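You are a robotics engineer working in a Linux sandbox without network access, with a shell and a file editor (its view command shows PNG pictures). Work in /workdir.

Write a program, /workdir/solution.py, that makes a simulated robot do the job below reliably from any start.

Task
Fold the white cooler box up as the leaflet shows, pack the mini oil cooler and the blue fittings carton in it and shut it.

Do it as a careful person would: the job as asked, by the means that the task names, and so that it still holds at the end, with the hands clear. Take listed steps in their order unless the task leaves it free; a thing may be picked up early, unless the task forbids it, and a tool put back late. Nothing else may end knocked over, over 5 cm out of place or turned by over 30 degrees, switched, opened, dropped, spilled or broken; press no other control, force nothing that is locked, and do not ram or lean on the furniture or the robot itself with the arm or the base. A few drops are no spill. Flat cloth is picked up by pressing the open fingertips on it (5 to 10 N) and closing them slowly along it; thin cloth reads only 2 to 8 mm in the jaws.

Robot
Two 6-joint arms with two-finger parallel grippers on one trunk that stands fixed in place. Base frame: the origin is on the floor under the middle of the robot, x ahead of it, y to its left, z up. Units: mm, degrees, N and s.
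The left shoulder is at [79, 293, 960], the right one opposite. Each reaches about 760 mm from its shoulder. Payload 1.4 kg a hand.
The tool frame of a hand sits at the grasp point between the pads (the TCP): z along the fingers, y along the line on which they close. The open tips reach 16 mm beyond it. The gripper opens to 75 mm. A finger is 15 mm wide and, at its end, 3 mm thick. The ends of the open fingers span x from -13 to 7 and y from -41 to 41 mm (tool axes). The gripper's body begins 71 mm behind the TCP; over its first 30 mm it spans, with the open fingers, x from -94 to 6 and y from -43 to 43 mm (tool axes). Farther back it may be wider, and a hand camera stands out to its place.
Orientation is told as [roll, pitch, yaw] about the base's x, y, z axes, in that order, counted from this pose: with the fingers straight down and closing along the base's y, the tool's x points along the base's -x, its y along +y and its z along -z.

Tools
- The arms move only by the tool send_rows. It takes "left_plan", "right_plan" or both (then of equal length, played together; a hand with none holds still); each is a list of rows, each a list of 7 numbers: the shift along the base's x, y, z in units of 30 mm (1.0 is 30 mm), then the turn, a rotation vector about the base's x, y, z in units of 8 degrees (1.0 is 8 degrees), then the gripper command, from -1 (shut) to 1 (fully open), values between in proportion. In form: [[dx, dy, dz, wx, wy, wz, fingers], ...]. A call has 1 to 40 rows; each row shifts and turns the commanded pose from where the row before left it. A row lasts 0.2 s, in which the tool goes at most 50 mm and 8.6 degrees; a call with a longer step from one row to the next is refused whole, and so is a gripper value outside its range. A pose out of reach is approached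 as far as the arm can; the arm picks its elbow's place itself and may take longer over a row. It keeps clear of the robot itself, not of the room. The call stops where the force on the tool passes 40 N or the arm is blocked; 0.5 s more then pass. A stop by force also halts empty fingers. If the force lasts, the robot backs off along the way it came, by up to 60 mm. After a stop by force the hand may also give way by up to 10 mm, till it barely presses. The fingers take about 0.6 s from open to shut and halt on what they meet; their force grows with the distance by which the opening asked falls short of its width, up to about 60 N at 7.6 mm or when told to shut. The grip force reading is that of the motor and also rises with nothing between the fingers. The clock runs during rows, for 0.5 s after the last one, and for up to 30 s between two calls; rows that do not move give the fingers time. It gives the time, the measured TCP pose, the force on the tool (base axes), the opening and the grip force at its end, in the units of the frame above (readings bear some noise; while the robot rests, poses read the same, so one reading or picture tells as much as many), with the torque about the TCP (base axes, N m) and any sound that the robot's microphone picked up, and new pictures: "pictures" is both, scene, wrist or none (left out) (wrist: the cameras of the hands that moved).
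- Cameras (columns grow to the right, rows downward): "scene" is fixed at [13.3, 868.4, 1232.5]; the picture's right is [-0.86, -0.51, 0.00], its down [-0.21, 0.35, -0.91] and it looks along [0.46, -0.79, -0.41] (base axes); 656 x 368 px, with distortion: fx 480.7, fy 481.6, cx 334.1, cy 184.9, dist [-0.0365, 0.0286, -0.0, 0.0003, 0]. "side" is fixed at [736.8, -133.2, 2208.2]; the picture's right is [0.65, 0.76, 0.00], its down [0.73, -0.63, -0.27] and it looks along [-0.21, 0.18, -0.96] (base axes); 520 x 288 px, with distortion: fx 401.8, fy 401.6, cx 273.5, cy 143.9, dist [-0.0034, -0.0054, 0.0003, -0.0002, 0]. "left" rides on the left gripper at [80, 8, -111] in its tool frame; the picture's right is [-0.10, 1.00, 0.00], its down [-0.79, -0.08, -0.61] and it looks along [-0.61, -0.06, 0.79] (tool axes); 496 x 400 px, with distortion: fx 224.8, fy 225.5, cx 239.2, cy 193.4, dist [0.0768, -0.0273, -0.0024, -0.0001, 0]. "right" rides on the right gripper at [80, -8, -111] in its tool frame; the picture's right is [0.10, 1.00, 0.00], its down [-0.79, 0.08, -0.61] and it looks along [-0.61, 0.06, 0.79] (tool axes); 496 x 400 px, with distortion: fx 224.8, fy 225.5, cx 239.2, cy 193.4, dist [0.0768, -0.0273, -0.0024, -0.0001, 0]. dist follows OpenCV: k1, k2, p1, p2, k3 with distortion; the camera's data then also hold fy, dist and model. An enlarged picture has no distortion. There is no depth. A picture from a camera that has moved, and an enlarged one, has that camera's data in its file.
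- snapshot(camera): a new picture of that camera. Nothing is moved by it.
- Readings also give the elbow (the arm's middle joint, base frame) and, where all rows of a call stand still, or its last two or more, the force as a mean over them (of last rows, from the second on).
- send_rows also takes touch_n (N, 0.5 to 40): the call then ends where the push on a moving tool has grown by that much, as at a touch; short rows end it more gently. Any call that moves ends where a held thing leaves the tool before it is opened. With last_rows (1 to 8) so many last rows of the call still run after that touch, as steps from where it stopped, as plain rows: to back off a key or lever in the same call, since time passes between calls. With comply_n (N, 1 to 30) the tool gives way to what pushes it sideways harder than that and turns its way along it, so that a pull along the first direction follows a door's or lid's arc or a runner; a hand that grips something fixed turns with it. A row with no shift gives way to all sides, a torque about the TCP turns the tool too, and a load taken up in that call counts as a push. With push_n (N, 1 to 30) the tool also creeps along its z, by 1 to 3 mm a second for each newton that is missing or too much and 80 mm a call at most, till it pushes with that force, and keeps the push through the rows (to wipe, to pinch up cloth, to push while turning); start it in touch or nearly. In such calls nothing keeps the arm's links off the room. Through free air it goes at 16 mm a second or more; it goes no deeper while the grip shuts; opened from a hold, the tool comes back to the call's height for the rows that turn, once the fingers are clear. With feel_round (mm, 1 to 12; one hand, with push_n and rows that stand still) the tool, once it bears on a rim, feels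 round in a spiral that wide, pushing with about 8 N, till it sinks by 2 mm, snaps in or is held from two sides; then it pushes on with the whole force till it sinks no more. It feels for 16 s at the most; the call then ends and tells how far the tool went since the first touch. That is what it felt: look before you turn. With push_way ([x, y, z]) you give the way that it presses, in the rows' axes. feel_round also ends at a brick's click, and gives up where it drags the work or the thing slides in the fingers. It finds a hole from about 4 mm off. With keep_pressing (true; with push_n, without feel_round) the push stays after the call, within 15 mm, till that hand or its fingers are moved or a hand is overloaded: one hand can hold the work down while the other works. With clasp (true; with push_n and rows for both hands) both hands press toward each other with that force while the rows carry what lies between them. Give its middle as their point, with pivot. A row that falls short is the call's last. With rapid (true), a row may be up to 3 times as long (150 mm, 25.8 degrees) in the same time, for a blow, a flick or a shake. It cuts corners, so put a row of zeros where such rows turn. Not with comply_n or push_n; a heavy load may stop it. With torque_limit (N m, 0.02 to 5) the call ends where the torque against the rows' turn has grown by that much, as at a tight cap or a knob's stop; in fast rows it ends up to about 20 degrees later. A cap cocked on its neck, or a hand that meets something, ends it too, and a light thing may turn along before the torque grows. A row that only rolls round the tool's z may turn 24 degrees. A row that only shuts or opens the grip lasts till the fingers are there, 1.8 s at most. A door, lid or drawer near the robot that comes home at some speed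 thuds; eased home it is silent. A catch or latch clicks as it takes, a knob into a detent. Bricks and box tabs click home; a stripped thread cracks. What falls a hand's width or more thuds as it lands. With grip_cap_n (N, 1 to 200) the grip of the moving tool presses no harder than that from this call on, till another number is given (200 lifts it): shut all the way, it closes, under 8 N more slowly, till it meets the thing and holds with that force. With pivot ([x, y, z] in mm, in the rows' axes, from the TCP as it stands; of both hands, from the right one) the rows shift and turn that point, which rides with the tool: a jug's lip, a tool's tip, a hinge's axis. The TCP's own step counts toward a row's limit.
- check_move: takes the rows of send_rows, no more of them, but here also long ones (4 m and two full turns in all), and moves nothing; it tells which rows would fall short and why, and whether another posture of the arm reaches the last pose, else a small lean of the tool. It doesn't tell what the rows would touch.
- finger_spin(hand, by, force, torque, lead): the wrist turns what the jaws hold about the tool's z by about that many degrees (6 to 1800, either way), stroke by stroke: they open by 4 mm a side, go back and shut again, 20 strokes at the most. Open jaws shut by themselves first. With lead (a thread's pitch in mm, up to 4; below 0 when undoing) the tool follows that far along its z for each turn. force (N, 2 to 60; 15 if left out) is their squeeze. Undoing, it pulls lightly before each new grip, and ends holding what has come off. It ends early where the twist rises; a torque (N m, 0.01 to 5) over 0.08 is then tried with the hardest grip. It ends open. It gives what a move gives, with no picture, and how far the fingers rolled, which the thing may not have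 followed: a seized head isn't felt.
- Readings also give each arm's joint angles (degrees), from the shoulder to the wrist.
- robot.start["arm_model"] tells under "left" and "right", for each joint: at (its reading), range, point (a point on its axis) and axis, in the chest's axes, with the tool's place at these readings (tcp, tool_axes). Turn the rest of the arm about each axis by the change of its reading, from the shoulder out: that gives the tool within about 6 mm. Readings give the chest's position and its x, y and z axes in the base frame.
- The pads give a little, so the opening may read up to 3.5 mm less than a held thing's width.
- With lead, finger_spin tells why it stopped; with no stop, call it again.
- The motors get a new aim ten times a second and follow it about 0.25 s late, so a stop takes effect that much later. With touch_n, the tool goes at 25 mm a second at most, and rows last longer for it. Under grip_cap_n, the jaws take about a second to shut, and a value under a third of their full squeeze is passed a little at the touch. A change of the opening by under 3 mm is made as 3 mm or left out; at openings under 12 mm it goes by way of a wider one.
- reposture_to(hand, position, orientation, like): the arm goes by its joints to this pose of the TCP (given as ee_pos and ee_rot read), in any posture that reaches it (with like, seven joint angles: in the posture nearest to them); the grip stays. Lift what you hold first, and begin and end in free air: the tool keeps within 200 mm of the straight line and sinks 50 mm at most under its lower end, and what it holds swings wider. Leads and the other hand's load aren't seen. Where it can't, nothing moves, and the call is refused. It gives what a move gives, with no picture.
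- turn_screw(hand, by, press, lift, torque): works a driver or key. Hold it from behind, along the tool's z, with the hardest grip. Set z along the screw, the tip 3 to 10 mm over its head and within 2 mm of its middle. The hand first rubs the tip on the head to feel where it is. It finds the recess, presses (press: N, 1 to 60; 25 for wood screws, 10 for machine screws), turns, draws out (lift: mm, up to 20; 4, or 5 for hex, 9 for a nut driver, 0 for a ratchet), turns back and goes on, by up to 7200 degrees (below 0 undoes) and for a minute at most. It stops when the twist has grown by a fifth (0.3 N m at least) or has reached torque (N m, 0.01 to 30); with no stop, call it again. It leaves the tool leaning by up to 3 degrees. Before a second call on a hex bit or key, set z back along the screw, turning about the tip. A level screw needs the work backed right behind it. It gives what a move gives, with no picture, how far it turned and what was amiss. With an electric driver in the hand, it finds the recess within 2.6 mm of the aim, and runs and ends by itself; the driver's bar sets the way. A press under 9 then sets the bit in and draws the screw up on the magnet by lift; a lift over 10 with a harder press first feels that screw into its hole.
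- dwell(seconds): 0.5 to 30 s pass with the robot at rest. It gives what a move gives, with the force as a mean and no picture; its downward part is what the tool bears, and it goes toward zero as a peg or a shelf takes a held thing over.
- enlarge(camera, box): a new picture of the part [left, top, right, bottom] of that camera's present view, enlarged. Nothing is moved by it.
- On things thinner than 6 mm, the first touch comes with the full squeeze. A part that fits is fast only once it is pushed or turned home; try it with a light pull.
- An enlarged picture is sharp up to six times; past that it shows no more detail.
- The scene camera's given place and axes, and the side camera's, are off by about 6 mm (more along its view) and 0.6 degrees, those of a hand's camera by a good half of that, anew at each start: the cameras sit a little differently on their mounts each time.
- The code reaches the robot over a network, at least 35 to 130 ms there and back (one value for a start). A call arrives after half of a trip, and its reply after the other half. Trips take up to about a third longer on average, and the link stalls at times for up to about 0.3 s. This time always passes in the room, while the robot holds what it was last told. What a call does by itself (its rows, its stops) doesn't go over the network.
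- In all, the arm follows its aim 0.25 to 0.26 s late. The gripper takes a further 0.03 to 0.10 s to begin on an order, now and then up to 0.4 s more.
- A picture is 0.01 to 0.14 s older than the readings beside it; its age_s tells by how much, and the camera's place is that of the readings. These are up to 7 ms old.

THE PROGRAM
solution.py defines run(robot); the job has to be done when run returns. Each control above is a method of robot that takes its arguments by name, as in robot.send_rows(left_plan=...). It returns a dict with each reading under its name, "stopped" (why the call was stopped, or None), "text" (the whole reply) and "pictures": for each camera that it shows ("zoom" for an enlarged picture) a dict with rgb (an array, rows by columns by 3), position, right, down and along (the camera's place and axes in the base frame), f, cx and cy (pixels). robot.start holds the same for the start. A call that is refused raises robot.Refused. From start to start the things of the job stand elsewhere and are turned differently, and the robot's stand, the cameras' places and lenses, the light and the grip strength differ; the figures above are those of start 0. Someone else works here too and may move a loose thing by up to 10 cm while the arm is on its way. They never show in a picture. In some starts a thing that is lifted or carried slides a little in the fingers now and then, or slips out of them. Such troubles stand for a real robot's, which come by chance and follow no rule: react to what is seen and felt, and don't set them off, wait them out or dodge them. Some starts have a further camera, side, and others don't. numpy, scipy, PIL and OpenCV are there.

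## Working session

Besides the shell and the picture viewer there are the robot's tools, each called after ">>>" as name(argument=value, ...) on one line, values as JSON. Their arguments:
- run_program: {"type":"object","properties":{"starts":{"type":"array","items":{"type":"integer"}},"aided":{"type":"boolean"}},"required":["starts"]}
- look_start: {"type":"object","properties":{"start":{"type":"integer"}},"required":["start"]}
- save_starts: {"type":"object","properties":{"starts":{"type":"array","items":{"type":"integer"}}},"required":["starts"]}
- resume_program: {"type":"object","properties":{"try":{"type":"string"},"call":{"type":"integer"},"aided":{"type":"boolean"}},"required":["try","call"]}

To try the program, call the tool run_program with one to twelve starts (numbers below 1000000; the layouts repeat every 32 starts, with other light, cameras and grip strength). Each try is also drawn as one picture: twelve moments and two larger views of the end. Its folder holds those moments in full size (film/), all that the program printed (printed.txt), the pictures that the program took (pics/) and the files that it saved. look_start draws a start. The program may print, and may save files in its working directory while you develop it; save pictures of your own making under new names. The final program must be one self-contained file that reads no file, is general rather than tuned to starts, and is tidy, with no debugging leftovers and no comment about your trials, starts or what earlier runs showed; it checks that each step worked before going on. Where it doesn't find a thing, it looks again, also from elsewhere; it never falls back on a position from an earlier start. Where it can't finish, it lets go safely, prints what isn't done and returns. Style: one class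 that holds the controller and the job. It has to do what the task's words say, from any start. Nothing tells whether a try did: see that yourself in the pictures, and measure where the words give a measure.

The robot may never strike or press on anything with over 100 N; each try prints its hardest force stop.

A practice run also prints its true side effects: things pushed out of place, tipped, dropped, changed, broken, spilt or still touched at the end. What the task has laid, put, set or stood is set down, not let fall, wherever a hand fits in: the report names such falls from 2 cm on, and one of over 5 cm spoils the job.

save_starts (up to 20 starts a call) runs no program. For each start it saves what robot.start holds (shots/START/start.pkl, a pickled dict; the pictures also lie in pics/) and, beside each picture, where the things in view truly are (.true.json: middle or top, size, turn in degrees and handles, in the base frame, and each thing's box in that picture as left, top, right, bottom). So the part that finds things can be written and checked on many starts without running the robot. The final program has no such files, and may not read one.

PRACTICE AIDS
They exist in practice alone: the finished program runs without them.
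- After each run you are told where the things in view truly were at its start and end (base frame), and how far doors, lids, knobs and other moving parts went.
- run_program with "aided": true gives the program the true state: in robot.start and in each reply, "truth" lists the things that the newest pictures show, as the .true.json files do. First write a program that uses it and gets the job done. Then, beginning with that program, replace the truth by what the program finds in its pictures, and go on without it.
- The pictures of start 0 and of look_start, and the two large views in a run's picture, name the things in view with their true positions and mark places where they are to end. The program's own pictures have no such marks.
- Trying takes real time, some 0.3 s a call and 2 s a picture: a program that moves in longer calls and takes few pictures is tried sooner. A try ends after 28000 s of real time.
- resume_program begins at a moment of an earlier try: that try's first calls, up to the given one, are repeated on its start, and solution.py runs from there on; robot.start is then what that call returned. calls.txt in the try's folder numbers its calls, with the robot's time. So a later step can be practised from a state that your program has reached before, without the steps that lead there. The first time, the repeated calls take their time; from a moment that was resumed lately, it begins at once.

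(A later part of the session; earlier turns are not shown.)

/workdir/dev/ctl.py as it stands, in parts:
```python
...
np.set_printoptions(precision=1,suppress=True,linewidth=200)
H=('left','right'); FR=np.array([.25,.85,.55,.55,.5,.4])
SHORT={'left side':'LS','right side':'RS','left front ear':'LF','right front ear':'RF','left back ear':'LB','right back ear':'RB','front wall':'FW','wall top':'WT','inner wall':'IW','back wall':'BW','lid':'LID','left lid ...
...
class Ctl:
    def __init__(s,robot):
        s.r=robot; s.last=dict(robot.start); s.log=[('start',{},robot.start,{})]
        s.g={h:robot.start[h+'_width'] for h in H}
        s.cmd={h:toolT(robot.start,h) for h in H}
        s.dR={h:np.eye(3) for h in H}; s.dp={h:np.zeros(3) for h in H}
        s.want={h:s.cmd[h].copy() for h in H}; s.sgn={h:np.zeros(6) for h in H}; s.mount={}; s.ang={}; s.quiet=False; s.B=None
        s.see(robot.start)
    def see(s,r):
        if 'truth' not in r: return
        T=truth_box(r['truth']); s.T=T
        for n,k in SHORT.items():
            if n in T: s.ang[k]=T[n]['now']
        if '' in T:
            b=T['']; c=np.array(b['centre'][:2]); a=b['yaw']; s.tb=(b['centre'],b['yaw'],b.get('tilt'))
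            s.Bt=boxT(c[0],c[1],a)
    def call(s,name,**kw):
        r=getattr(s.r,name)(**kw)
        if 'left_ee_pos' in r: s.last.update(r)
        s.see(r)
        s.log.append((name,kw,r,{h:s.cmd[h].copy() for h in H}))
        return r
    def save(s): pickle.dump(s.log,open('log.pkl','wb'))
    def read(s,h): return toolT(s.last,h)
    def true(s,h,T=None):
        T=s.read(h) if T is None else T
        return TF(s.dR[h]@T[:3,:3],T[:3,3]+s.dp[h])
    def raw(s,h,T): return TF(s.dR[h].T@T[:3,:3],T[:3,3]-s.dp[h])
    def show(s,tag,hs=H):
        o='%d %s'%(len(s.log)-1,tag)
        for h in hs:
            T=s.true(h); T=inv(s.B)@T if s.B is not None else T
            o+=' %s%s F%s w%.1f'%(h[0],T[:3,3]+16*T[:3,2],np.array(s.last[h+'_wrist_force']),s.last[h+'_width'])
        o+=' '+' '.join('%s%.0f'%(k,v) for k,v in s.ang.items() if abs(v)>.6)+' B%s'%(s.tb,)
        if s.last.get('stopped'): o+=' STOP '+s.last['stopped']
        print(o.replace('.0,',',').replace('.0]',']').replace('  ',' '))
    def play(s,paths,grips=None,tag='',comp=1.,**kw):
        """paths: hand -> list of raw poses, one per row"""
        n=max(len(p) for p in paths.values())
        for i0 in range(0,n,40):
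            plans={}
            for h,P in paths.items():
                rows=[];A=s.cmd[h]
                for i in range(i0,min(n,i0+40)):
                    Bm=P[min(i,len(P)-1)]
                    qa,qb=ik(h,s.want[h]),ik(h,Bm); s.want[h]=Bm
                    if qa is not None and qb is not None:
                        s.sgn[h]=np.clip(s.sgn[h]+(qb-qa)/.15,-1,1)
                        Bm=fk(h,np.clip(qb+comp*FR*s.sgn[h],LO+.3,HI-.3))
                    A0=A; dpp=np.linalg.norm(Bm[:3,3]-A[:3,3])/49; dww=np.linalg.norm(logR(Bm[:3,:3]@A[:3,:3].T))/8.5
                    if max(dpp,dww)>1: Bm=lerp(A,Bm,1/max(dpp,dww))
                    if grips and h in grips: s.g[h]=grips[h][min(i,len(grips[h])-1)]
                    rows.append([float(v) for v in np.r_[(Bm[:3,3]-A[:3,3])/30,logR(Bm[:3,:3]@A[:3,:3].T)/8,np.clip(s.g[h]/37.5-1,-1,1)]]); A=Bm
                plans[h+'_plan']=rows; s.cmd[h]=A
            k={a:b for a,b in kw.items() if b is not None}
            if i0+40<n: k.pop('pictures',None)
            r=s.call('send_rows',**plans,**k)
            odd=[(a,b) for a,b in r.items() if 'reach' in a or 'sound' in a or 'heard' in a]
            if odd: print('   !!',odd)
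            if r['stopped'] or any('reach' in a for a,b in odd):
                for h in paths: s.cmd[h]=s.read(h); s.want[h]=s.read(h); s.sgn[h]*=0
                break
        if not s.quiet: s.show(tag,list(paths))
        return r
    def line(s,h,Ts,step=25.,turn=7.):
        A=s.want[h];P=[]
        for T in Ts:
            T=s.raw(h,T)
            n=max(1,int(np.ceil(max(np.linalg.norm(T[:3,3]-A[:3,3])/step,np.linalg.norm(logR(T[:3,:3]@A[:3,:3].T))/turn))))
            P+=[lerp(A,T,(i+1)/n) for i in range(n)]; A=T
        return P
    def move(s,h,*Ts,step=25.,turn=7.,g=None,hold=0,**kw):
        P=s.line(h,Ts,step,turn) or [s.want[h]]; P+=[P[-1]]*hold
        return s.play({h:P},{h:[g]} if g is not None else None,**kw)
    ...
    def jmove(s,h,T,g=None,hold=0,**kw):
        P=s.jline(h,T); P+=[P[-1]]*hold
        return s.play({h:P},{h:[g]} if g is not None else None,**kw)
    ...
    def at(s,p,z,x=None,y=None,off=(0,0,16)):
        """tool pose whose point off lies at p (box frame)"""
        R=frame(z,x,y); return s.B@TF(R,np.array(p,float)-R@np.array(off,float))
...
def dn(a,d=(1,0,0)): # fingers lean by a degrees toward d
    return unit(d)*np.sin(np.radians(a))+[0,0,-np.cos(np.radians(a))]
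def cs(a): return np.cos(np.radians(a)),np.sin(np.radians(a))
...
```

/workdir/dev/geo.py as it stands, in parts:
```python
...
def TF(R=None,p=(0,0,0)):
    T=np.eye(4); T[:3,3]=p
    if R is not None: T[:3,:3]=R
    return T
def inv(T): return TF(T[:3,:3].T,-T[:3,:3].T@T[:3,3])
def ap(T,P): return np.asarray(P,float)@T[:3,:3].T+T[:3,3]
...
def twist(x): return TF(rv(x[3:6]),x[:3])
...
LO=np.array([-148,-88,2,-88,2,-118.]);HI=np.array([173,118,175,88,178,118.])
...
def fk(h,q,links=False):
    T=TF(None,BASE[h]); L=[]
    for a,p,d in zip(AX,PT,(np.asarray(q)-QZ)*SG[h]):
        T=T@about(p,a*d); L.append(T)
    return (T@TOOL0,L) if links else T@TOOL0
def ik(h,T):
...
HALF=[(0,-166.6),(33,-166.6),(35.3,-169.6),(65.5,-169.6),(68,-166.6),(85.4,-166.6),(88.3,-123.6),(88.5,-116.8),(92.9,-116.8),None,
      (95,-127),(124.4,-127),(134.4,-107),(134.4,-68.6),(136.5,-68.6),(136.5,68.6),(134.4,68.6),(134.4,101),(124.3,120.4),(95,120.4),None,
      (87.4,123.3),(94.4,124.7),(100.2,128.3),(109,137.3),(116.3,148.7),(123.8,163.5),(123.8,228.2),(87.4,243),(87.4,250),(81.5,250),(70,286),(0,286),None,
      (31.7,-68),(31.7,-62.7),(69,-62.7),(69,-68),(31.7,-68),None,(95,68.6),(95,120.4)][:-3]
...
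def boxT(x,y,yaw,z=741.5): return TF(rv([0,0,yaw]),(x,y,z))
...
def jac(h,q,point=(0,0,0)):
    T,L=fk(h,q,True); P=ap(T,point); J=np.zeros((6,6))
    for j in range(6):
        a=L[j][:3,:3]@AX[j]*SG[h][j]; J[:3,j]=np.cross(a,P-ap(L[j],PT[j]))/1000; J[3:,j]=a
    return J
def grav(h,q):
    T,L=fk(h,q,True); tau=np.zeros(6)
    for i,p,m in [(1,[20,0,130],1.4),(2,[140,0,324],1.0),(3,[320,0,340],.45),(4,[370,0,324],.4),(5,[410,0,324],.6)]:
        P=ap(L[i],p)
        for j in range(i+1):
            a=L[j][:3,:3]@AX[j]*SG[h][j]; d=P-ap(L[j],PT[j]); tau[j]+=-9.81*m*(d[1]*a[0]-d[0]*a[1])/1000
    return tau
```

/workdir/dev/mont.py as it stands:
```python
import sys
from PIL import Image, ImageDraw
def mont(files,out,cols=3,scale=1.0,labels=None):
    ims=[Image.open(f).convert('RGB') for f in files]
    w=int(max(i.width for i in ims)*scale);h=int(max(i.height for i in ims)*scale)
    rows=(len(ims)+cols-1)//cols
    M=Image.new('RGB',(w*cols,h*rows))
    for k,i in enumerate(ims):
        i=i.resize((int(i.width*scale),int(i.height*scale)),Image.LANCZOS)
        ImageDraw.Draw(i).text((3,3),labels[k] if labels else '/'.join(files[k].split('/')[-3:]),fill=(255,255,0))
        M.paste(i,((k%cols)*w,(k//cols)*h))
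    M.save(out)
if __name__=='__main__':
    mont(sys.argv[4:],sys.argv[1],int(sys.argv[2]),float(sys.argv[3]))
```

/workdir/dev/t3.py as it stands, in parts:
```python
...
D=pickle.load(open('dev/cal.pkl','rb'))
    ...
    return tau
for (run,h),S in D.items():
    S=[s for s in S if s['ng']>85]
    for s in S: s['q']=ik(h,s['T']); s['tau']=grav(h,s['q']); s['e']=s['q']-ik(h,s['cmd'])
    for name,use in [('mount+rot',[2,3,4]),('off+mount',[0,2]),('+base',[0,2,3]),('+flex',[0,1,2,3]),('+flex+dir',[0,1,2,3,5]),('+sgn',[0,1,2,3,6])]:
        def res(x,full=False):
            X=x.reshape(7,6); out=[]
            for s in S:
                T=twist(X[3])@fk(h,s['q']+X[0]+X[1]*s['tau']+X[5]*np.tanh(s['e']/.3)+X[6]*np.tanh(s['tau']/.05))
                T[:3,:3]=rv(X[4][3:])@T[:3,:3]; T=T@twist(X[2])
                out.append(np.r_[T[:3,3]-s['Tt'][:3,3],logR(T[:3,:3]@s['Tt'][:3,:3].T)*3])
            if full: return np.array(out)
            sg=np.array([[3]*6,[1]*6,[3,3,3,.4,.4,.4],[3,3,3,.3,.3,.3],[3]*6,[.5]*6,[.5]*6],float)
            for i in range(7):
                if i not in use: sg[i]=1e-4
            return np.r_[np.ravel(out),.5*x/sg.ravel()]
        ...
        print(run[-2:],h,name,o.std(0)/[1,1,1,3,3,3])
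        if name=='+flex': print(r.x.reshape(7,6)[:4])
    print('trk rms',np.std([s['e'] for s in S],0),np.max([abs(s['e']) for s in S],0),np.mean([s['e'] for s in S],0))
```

>>> run_program(starts=[10])

```text
start 10: the program ran to its end; ended at 70 s after 29 calls; force stops 0; side effects: none; picture: runs/011_start10/film.png
truly, at the start (base frame, mm): white cooler box middle [433.0, -16.0, 741.0], turned -72.0 degrees; mini oil cooler middle [583.0, -263.0, 753.0], turned 40.0 degrees; white cooler box inside top [435.0, -15.0, 743.0], turned -72.0 degrees; blue fittings carton middle [413.0, -254.0, 753.0], turned 122.0 degrees; folded blue t-shirt middle [482.0, 516.0, 769.0], turned -89.0 degrees; folded blue t-shirt middle [490.0, 507.0, 749.0], turned -91.0 degrees; white cooler box right front ear middle [377.0, -154.0, 741.0], turned to -0.0 degrees (shut 90.0, open 0.0); white cooler box inner wall middle [295.0, -61.0, 741.0], turned to 0.0 degrees (shut 90.0, open 0.0); white cooler box wall top middle [319.0, -53.0, 741.0], turned to -0.0 degrees (shut 90.0, open 0.0); white cooler box right side middle [469.0, -124.0, 741.0], turned to 0.0 degrees (shut 90.0, open 0.0); white cooler box front wall middle [344.0, -45.0, 741.0], turned to -0.0 degrees (shut 90.0, open 0.0); white cooler box left side middle [397.0, 93.0, 741.0], turned to 0.0 degrees (shut 90.0, open 0.0); white cooler box left back ear middle [486.0, 122.0, 741.0], turned to 0.0 degrees (shut 90.0, open 0.0); white cooler box left front ear middle [306.0, 62.0, 741.0], turned to -0.0 degrees (shut 90.0, open 0.0); white cooler box right back ear middle [558.0, -94.0, 741.0], turned to 0.0 degrees (shut 90.0, open 0.0); white cooler box left lid wing middle [577.0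, 142.0, 741.0], turned to 0.0 degrees (shut 90.0, open 0.0)
truly, at the end (base frame, mm): white cooler box middle [433.0, -16.0, 741.0], turned -72.0 degrees; mini oil cooler middle [583.0, -263.0, 753.0], turned 40.0 degrees; white cooler box inside top [435.0, -15.0, 743.0], turned -72.0 degrees; blue fittings carton middle [413.0, -254.0, 753.0], turned 122.0 degrees; white cooler box left back ear middle [486.0, 122.0, 741.0], turned to 0.0 degrees (shut 90.0, open 0.0); white cooler box left side middle [397.0, 93.0, 741.0], turned to 0.0 degrees (shut 90.0, open 0.0); white cooler box left lid wing middle [577.0, 142.0, 741.0], turned to 0.0 degrees (shut 90.0, open 0.0); white cooler box left front ear middle [306.0, 62.0, 741.0], turned to -0.0 degrees (shut 90.0, open 0.0); white cooler box back wall middle [523.0, 14.0, 741.0], turned to -0.0 degrees (shut 90.0, open 0.0); folded blue t-shirt middle [490.0, 507.0, 749.0], turned -91.0 degrees; folded blue t-shirt middle [482.0, 516.0, 769.0], turned -89.0 degrees; white cooler box lid middle [607.0, 42.0, 741.0], turned to -0.0 degrees (shut 90.0, open 0.0); white cooler box front wall middle [344.0, -45.0, 741.0], turned to -0.0 degrees (shut 90.0, open 0.0); white cooler box right front ear middle [377.0, -154.0, 741.0], turned to -0.0 degrees (shut 90.0, open 0.0); white cooler box wall top middle [319.0, -53.0, 741.0], turned to -0.0 degrees (shut 90.0, open 0.0); white cooler box lid flap middle [687.0, 68.0, 741.0], turned to 0.0 degrees (shut 90.0, open 0.0)
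truly, parts that move: white cooler box right front ear turns from 90 (shut) to 0 (open) degrees: -0 at the start, -0 to -0 on the way, -0 at the end; white cooler box inner wall turns from 90 (shut) to 0 (open) degrees: 0 at the start, 0 to 0 on the way, 0 at the end; white cooler box wall top turns from 90 (shut) to 0 (open) degrees: -0 at the start, -0 to -0 on the way, -0 at the end; white cooler box right side turns from 90 (shut) to 0 (open) degrees: 0 at the start, 0 to 0 on the way, 0 at the end; white cooler box front wall turns from 90 (shut) to 0 (open) degrees: -0 at the start, -0 to -0 on the way, -0 at the end; white cooler box left side turns from 90 (shut) to 0 (open) degrees: 0 at the start, 0 to 0 on the way, 0 at the end; white cooler box left back ear turns from 90 (shut) to 0 (open) degrees: 0 at the start, 0 to 0 on the way, 0 at the end; white cooler box left front ear turns from 90 (shut) to 0 (open) degrees: -0 at the start, -0 to -0 on the way, -0 at the end
-0.4 22.4] e [-0.1 -2.8 -1.1  3.3 -0.1 -0.1] F [-0.7  0.3 11. ] tau [-0.04, -3.63, -1.44, 0.68, -0.02, -0.04] 
  hold [ 4.5 -0.4 22.4] e [-0.1 -2.8 -1.1  3.3 -0.1 -0.1] F [-0.9  0.1 11.2] tau [-0.02, -3.66, -1.4, 0.73, -0.04, 0.03] 
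  ref [ 2.  -0.9  4.7] e [ 0.  -0.8 -0.   0.1 -0.1  0. ] F [0.  0.2 0.7] tau [-0.05, -0.22, -0.09, 0.07, 0.0, -0.05] 
press-40 [ 4.4 -0.7 37.8] e [-0.  -4.9 -1.4  5.9 -0.1 -0. ] F [-2.8  0.6 20.1] tau [-0.1, -6.37, -2.06, 1.58, -0.02, -0.01] 
  hold [ 4.4 -0.7 37.8] e [-0.  -4.9 -1.4  5.9 -0.1 -0. ] F [-3.   0.4 20.1] tau [0.02, -6.26, -1.93, 1.69, -0.09, -0.01] 
  ref [ 3.6 -0.4  5.1] e [-0.1 -0.5 -0.5  0.4 -0.1 -0.1] F [0.7 0.1 0.7] tau [-0.05, -0.34, -0.35, -0.11, 0.04, -0.04] 
samecall [ 3.6 -0.   6.7] e [-0.2 -0.7 -0.6  0.6 -0.2 -0.1] F [-0.2  0.1  0.7] tau [-0.04, -0.19, -0.03, 0.09, -0.0, 0.02] 
press [ 3.2 -0.  28.1] e [-0.1 -3.9 -0.7  3.9 -0.1 -0. ] F [-2.5  0.2 14. ] tau [0.04, -4.26, -1.17, 1.25, -0.07, 0.01] 
 other [ 3.2 -0.  28.1] e [-0.1 -3.9 -0.7  3.9 -0.1 -0. ] F [-2.5  0.1 14. ] tau [0.1, -4.26, -1.19, 1.25, -0.09, -0.01] 
 ref [1.5 0.2 6. ] e [-0.1 -1.  -0.   0.3 -0.1 -0. ] F [0.  0.3 0.6] tau [-0.12, -0.19, -0.09, 0.05, 0.04, -0.01] 
touch [0. 0. 0.] e [0. 0. 0. 0. 0. 0.] F [0.  0.3 0.6] tau [-0.07, -0.21, -0.09, 0.04, 0.04, -0.06] stopped in row 9 (left hand): the force on the tool changed by as much as was asked; the commanded pose now lies on the row's line, as far along as the tool got
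  hold [ 0.   0.  -0.1] e [-0.  0.  0. -0.  0. -0.] F [-0.   0.1  0.6] tau [-0.03, -0.2, -0.09, 0.02, -0.01, -0.0] 
 ref [ 2.8 -0.3  4.6] e [-0.1 -0.4 -0.6  0.6 -0.1 -0.1] F [0.  0.1 0.5] tau [-0.01, -0.17, -0.08, 0.03, -0.06, -0.02] 
comp dn [ 2.7 -1.   6.3] e [-0.1 -0.7 -0.6  0.7 -0.3 -0. ] F [0.2 0.2 0.6] tau [-0.06, -0.17, -0.1, 0.05, 0.03, -0.02] 
[-1.   1.  -0.8]
comp up [-6.7  0.1 -8.6] e [-0.   1.   0.7 -0.3 -0.3 -0. ] F [-0.2  0.1 -0.8] tau [-0.01, 0.27, 0.17, -0.03, 0.03, -0.02] 
[-2.8  1.1 -1.4]
nocomp up [-1.7  0.9 -9. ] e [-0.   1.3  0.2 -0.9  0.1 -0. ] F [ 1.1 -0.3 -0.7] tau [0.08, -0.03, -0.37, -0.35, -0.06, 0.0] 
comp dn [ 1.7 -1.   3.8] e [ 0.  -0.5 -0.2  0.3 -0.3  0. ] F [-0.2 -0.3  0.5] tau [0.13, -0.11, 0.01, 0.1, -0.03, 0.0] 
[-2.   1.  -3.3]
comp up [-5.5 -0.9 -9.2] e [ 0.1  0.9  1.  -0.9 -0.2  0. ] F [ 0.4  0.1 -0.7] tau [-0.08, 0.15, -0.05, -0.14, 0.06, 0.0] 
[-1.6  0.1 -2. ]
nocomp up [-4.3  0.6 -9.4] e [ 0.1  1.1  0.7 -0.9  0.2  0.1] F [ 0.6 -0.2 -0.5] tau [0.05, 0.08, -0.12, -0.16, -0.05, -0.0]
```

```bash
cd /workdir
python3 - <<'EOF'
s=open('/workdir/dev/t3.py').read()
s=s.replace("for (run,h),S in D.items():","OUT={}\nfor (run,h),S in D.items():").replace("[('mount+rot',[2,3,4]),('off+mount',[0,2]),('+base',[0,2,3]),('+flex',[0,1,2,3]),('+flex+dir',[0,1,2,3,5]),('+sgn',[0,1,2,3,6])]","[('+flex',[0,1,2,3])]")
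s=s.replace("if name=='+flex': print(r.x.reshape(7,6)[:4])","OUT[run[-2:],h]=r.x.reshape(7,6)[:4]; print(OUT[run[-2:],h])")
s=s.replace("[3,3,3,.4,.4,.4]","[3,3,3,1e-3,1e-3,1e-3]")
s+="pickle.dump(OUT,open('dev/model.pkl','wb'))\n"
open('/workdir/dev/t3b.py','w').write(s)
s=open('/workdir/dev/ctl.py').read()
s=s.replace("""        return TF(s.dR[h]@T[:3,:3],T[:3,3]+s.dp[h])
    def raw(s,h,T): return TF(s.dR[h].T@T[:3,:3],T[:3,3]-s.dp[h])
""","""        if s.model:
            X=s.model[h]; q=ik(h,T)
            if q is None: return T
            return twist(X[3])@fk(h,q+X[0]+X[1]*grav(h,q))
        return TF(s.dR[h]@T[:3,:3],T[:3,3]+s.dp[h])
    def raw(s,h,T):
        if s.model:
            A=T
            for i in range(3): A=T@inv(s.true(h,A))@A if False else A@inv(s.true(h,A))@T
            return A
        return TF(s.dR[h].T@T[:3,:3],T[:3,3]-s.dp[h])
    def use(s,tag):
        M=pickle.load(open('/workdir/dev/model.pkl','rb')); s.model={h:M[tag,h] for h in H}
    def settle(s,h,tol=1.,n=3,off=None):
        for i in range(n):
            off_=s.off[h] if off is None else off
            e=ap(s.want[h],off_)-ap(s.read(h),off_)
            if np.linalg.norm(e)<tol: break
            s.bias[h]=s.bias[h]+e*.8; q=s.quiet; s.quiet=True; s.play({h:[s.want[h]]}); s.quiet=q
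""")
s=s.replace("s.mount={};","s.mount={}; s.model=None; s.F={h:np.zeros(3) for h in H}; s.off={h:np.array([0,0,16.]) for h in H}; s.bias={h:np.zeros(3) for h in H};",1)
s=s.replace("def play(s,paths,grips=None,tag='',comp=1.,**kw):","def play(s,paths,grips=None,tag='',comp=1.,F=None,**kw):\n        F0={h:s.F[h].copy() for h in H}\n        for h in (F or {}): s.F[h]=s.B[:3,:3]@np.array(F[h],float)")
s=s.replace("Bm=fk(h,np.clip(qb+comp*FR*s.sgn[h],LO+.3,HI-.3))","f=F0[h]+(s.F[h]-F0[h])*min(1,(i+1)/len(P)); dq=np.degrees(jac(h,qb,s.off[h])[:3].T@f/KJ)\n                        Bm=TF(None,s.bias[h])@fk(h,np.clip(qb+dq+comp*FR*s.sgn[h],LO+.3,HI-.3))")
s=s.replace("H=('left','right');","KJ=np.array([80,80,80,18,11,10.]); H=('left','right');")
s=s.replace("def move(s,h,*Ts,step=25.,turn=7.,g=None,hold=0,**kw):","def move(s,h,*Ts,step=25.,turn=7.,g=None,hold=0,f=None,**kw):\n        if f is not None: kw['F']={h:f}")
s=s.replace("T[:3,3]+16*T[:3,2],np.array(s.last[h+'_wrist_force'])","ap(T,s.off[h]),s.B[:3,:3].T@np.array(s.last.get(h+'_wrist_force'))")
s=s.replace("' B%s'%(s.tb,)","' B%d,%d,%d,%d,%d'%(*s.tb[0],s.tb[1],s.tb[2])")
s=s.replace("""            s.Bt=boxT(c[0],c[1],a)
""","""            s.Bt=boxT(c[0],c[1],a)
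            PV={'left side':(-91.5,0),'right side':(91.5,0),'front wall':(0,-71.6),'back wall':(0,71.5)}
            A=[(0,0)]+[PV[n] for n in PV if n in T]; Bp=[c]+[T[n]['pivot'][:2] for n in PV if n in T]
            if len(A)>2:
                A=np.array(A,float);Bp=np.array(Bp,float); z=((Bp-Bp.mean(0))@[1,1j]*np.conj((A-A.mean(0))@[1,1j])).sum(); z/=abs(z)
                o=Bp.mean(0)@[1,1j]-z*(A.mean(0)@[1,1j]); s.Bt=boxT(o.real,o.imag,np.degrees(np.angle(z)))
""")
open('/workdir/dev/ctl.py','w').write(s)
EOF
python3 dev/t3b.py | head -12
cat > solution.py <<'EOF'
import sys; sys.path.insert(0,'/workdir/dev')
from ctl import *
def run(robot):
    d=Ctl(robot); d.use('10')
    try:
        d.quiet=True; d.B=d.Bt
        L=lambda z:d.at((-45,-10,z),dn(25),x=(0,-1,0))
        d.jmove('left',L(40),g=0); d.move('left',L(1.5),step=10); d.move('left',f=(0,0,-20),hold=4); d.show('L',['left']); d.B=d.Bt
        h='right'; d.off[h]=np.array([0,-37.5,16])
        R=lambda x,z,a=6:d.at((x,0,z),dn(a,(-1,0,0)),x=(0,-1,0),off=d.off[h])
        d.jmove(h,R(150,40)); d.quiet=False
        d.move(h,R(141,-1),step=10,tag='near'); d.move(h,f=(0,0,-2),hold=1,tag='down')
        d.move(h,R(136.5,-1),step=2,f=(-3,0,-2),tag='in');d.move(h,f=(-7,0,-1),hold=2,tag='in')
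        for a in(0,5,10,15,20,30,40,50):
            c,s=cs(a); d.move(h,R(91.5+45*c,-1+45*s),step=2,f=(-7*c-1.5*s,0,-7*s+1.5*c),hold=1,tag='a%d'%a)
        d.move(h,R(150,35),f=(0,0,0),tag='off'); d.B=d.Bt
        # front ear, pushed at its tip
        E=lambda y,z:d.at((108,y,z),dn(6,(0,1,0)),x=(-1,0,0),off=d.off[h])
        d.move(h,R(150,70)); d.jmove(h,E(-135,50))
        d.move(h,E(-132,-1),step=10,tag='near'); d.move(h,f=(0,0,-2),hold=1,tag='down')
        d.move(h,E(-127,-1),step=2,f=(0,4,-1),tag='in')
        for a in(0,5,10,20,30,45,60):
            c,s=cs(a); d.move(h,E(-68.2-58.8*c,-1+58.8*s),step=2,f=(0,4*c+.5*s,-4*s+.5*c),hold=1,tag='a%d'%a)
        d.move(h,E(-140,55),f=(0,0,0),tag='off')
    finally: d.save()
EOF
python3 dev/dry.py 10 | grep -v '^[0-9]'
```

```text
10 left +flex [0.53 1.31 0.6  0.35 0.27 0.31]
[[-0.47 -0.91 -0.08 -1.8  -0.58  1.1 ]
 [-0.    0.05  0.2   0.46  0.63  0.  ]
 [-4.51 -0.23 -0.    0.   -0.   -0.  ]
 [ 6.35  1.59 -3.73  0.02 -0.68 -0.31]]
trk rms [0.26 0.86 0.57 0.53 0.53 0.36] [0.53 1.28 1.37 1.01 0.69 0.68] [ 0.01 -0.04  0.14 -0.06  0.   -0.02]
10 right +flex [0.67 0.93 0.46 0.17 0.17 0.14]
[[-0.35 -0.91  0.68 -1.31 -0.11  0.51]
 [-0.    0.08 -0.07  0.37  0.82  0.  ]
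 [ 2.22  1.58  4.1   0.   -0.   -0.  ]
 [ 4.9  -3.54 -3.86 -0.24 -0.64  0.21]]
trk rms [0.27 0.83 0.55 0.66 0.57 0.56] [0.55 1.39 1.16 1.41 0.77 0.93] [ 0.06 -0.02 -0.01  0.21 -0.    0.01]
dry ok 30 calls
```

```bash
cd /workdir; ls; cat solution.py; ls dev runs
```

```text
dev
pics
runs
shots
solution.py
start0
import sys; sys.path.insert(0,'/workdir/dev')
from ctl import *
def run(robot):
    d=Ctl(robot); d.use('10')
    try:
        d.quiet=True; d.B=d.Bt
        L=lambda z:d.at((-45,-10,z),dn(25),x=(0,-1,0))
        d.jmove('left',L(40),g=0); d.move('left',L(1.5),step=10); d.move('left',f=(0,0,-20),hold=4); d.show('L',['left']); d.B=d.Bt
        h='right'; d.off[h]=np.array([0,-37.5,16])
        R=lambda x,z,a=6:d.at((x,0,z),dn(a,(-1,0,0)),x=(0,-1,0),off=d.off[h])
        d.jmove(h,R(150,40)); d.quiet=False
        d.move(h,R(141,-1),step=10,tag='near'); d.move(h,f=(0,0,-2),hold=1,tag='down')
        d.move(h,R(136.5,-1),step=2,f=(-3,0,-2),tag='in');d.move(h,f=(-7,0,-1),hold=2,tag='in')
        for a in(0,5,10,15,20,30,40,50):
            c,s=cs(a); d.move(h,R(91.5+45*c,-1+45*s),step=2,f=(-7*c-1.5*s,0,-7*s+1.5*c),hold=1,tag='a%d'%a)
        d.move(h,R(150,35),f=(0,0,0),tag='off'); d.B=d.Bt
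        # front ear, pushed at its tip
        E=lambda y,z:d.at((108,y,z),dn(6,(0,1,0)),x=(-1,0,0),off=d.off[h])
        d.move(h,R(150,70)); d.jmove(h,E(-135,50))
        d.move(h,E(-132,-1),step=10,tag='near'); d.move(h,f=(0,0,-2),hold=1,tag='down')
        d.move(h,E(-127,-1),step=2,f=(0,4,-1),tag='in')
        for a in(0,5,10,20,30,45,60):
            c,s=cs(a); d.move(h,E(-68.2-58.8*c,-1+58.8*s),step=2,f=(0,4*c+.5*s,-4*s+.5*c),hold=1,tag='a%d'%a)
        d.move(h,E(-140,55),f=(0,0,0),tag='off')
    finally: d.save()
dev:
__pycache__
base.py
cal.pkl
ctl.py
dry.py
e1.py
e2.py
geo.py
m1.png
m2.png
model.pkl
mont.py
ortho.png
ortho.py
t1.py
t2.py
t3.py
t3b.py
t4.py
t5.py

runs:
002_start0
004_start0
005_start0
006_start10
006_start42
007_start10
007_start42
008_start10
009_start10
010_start10
011_start10
```

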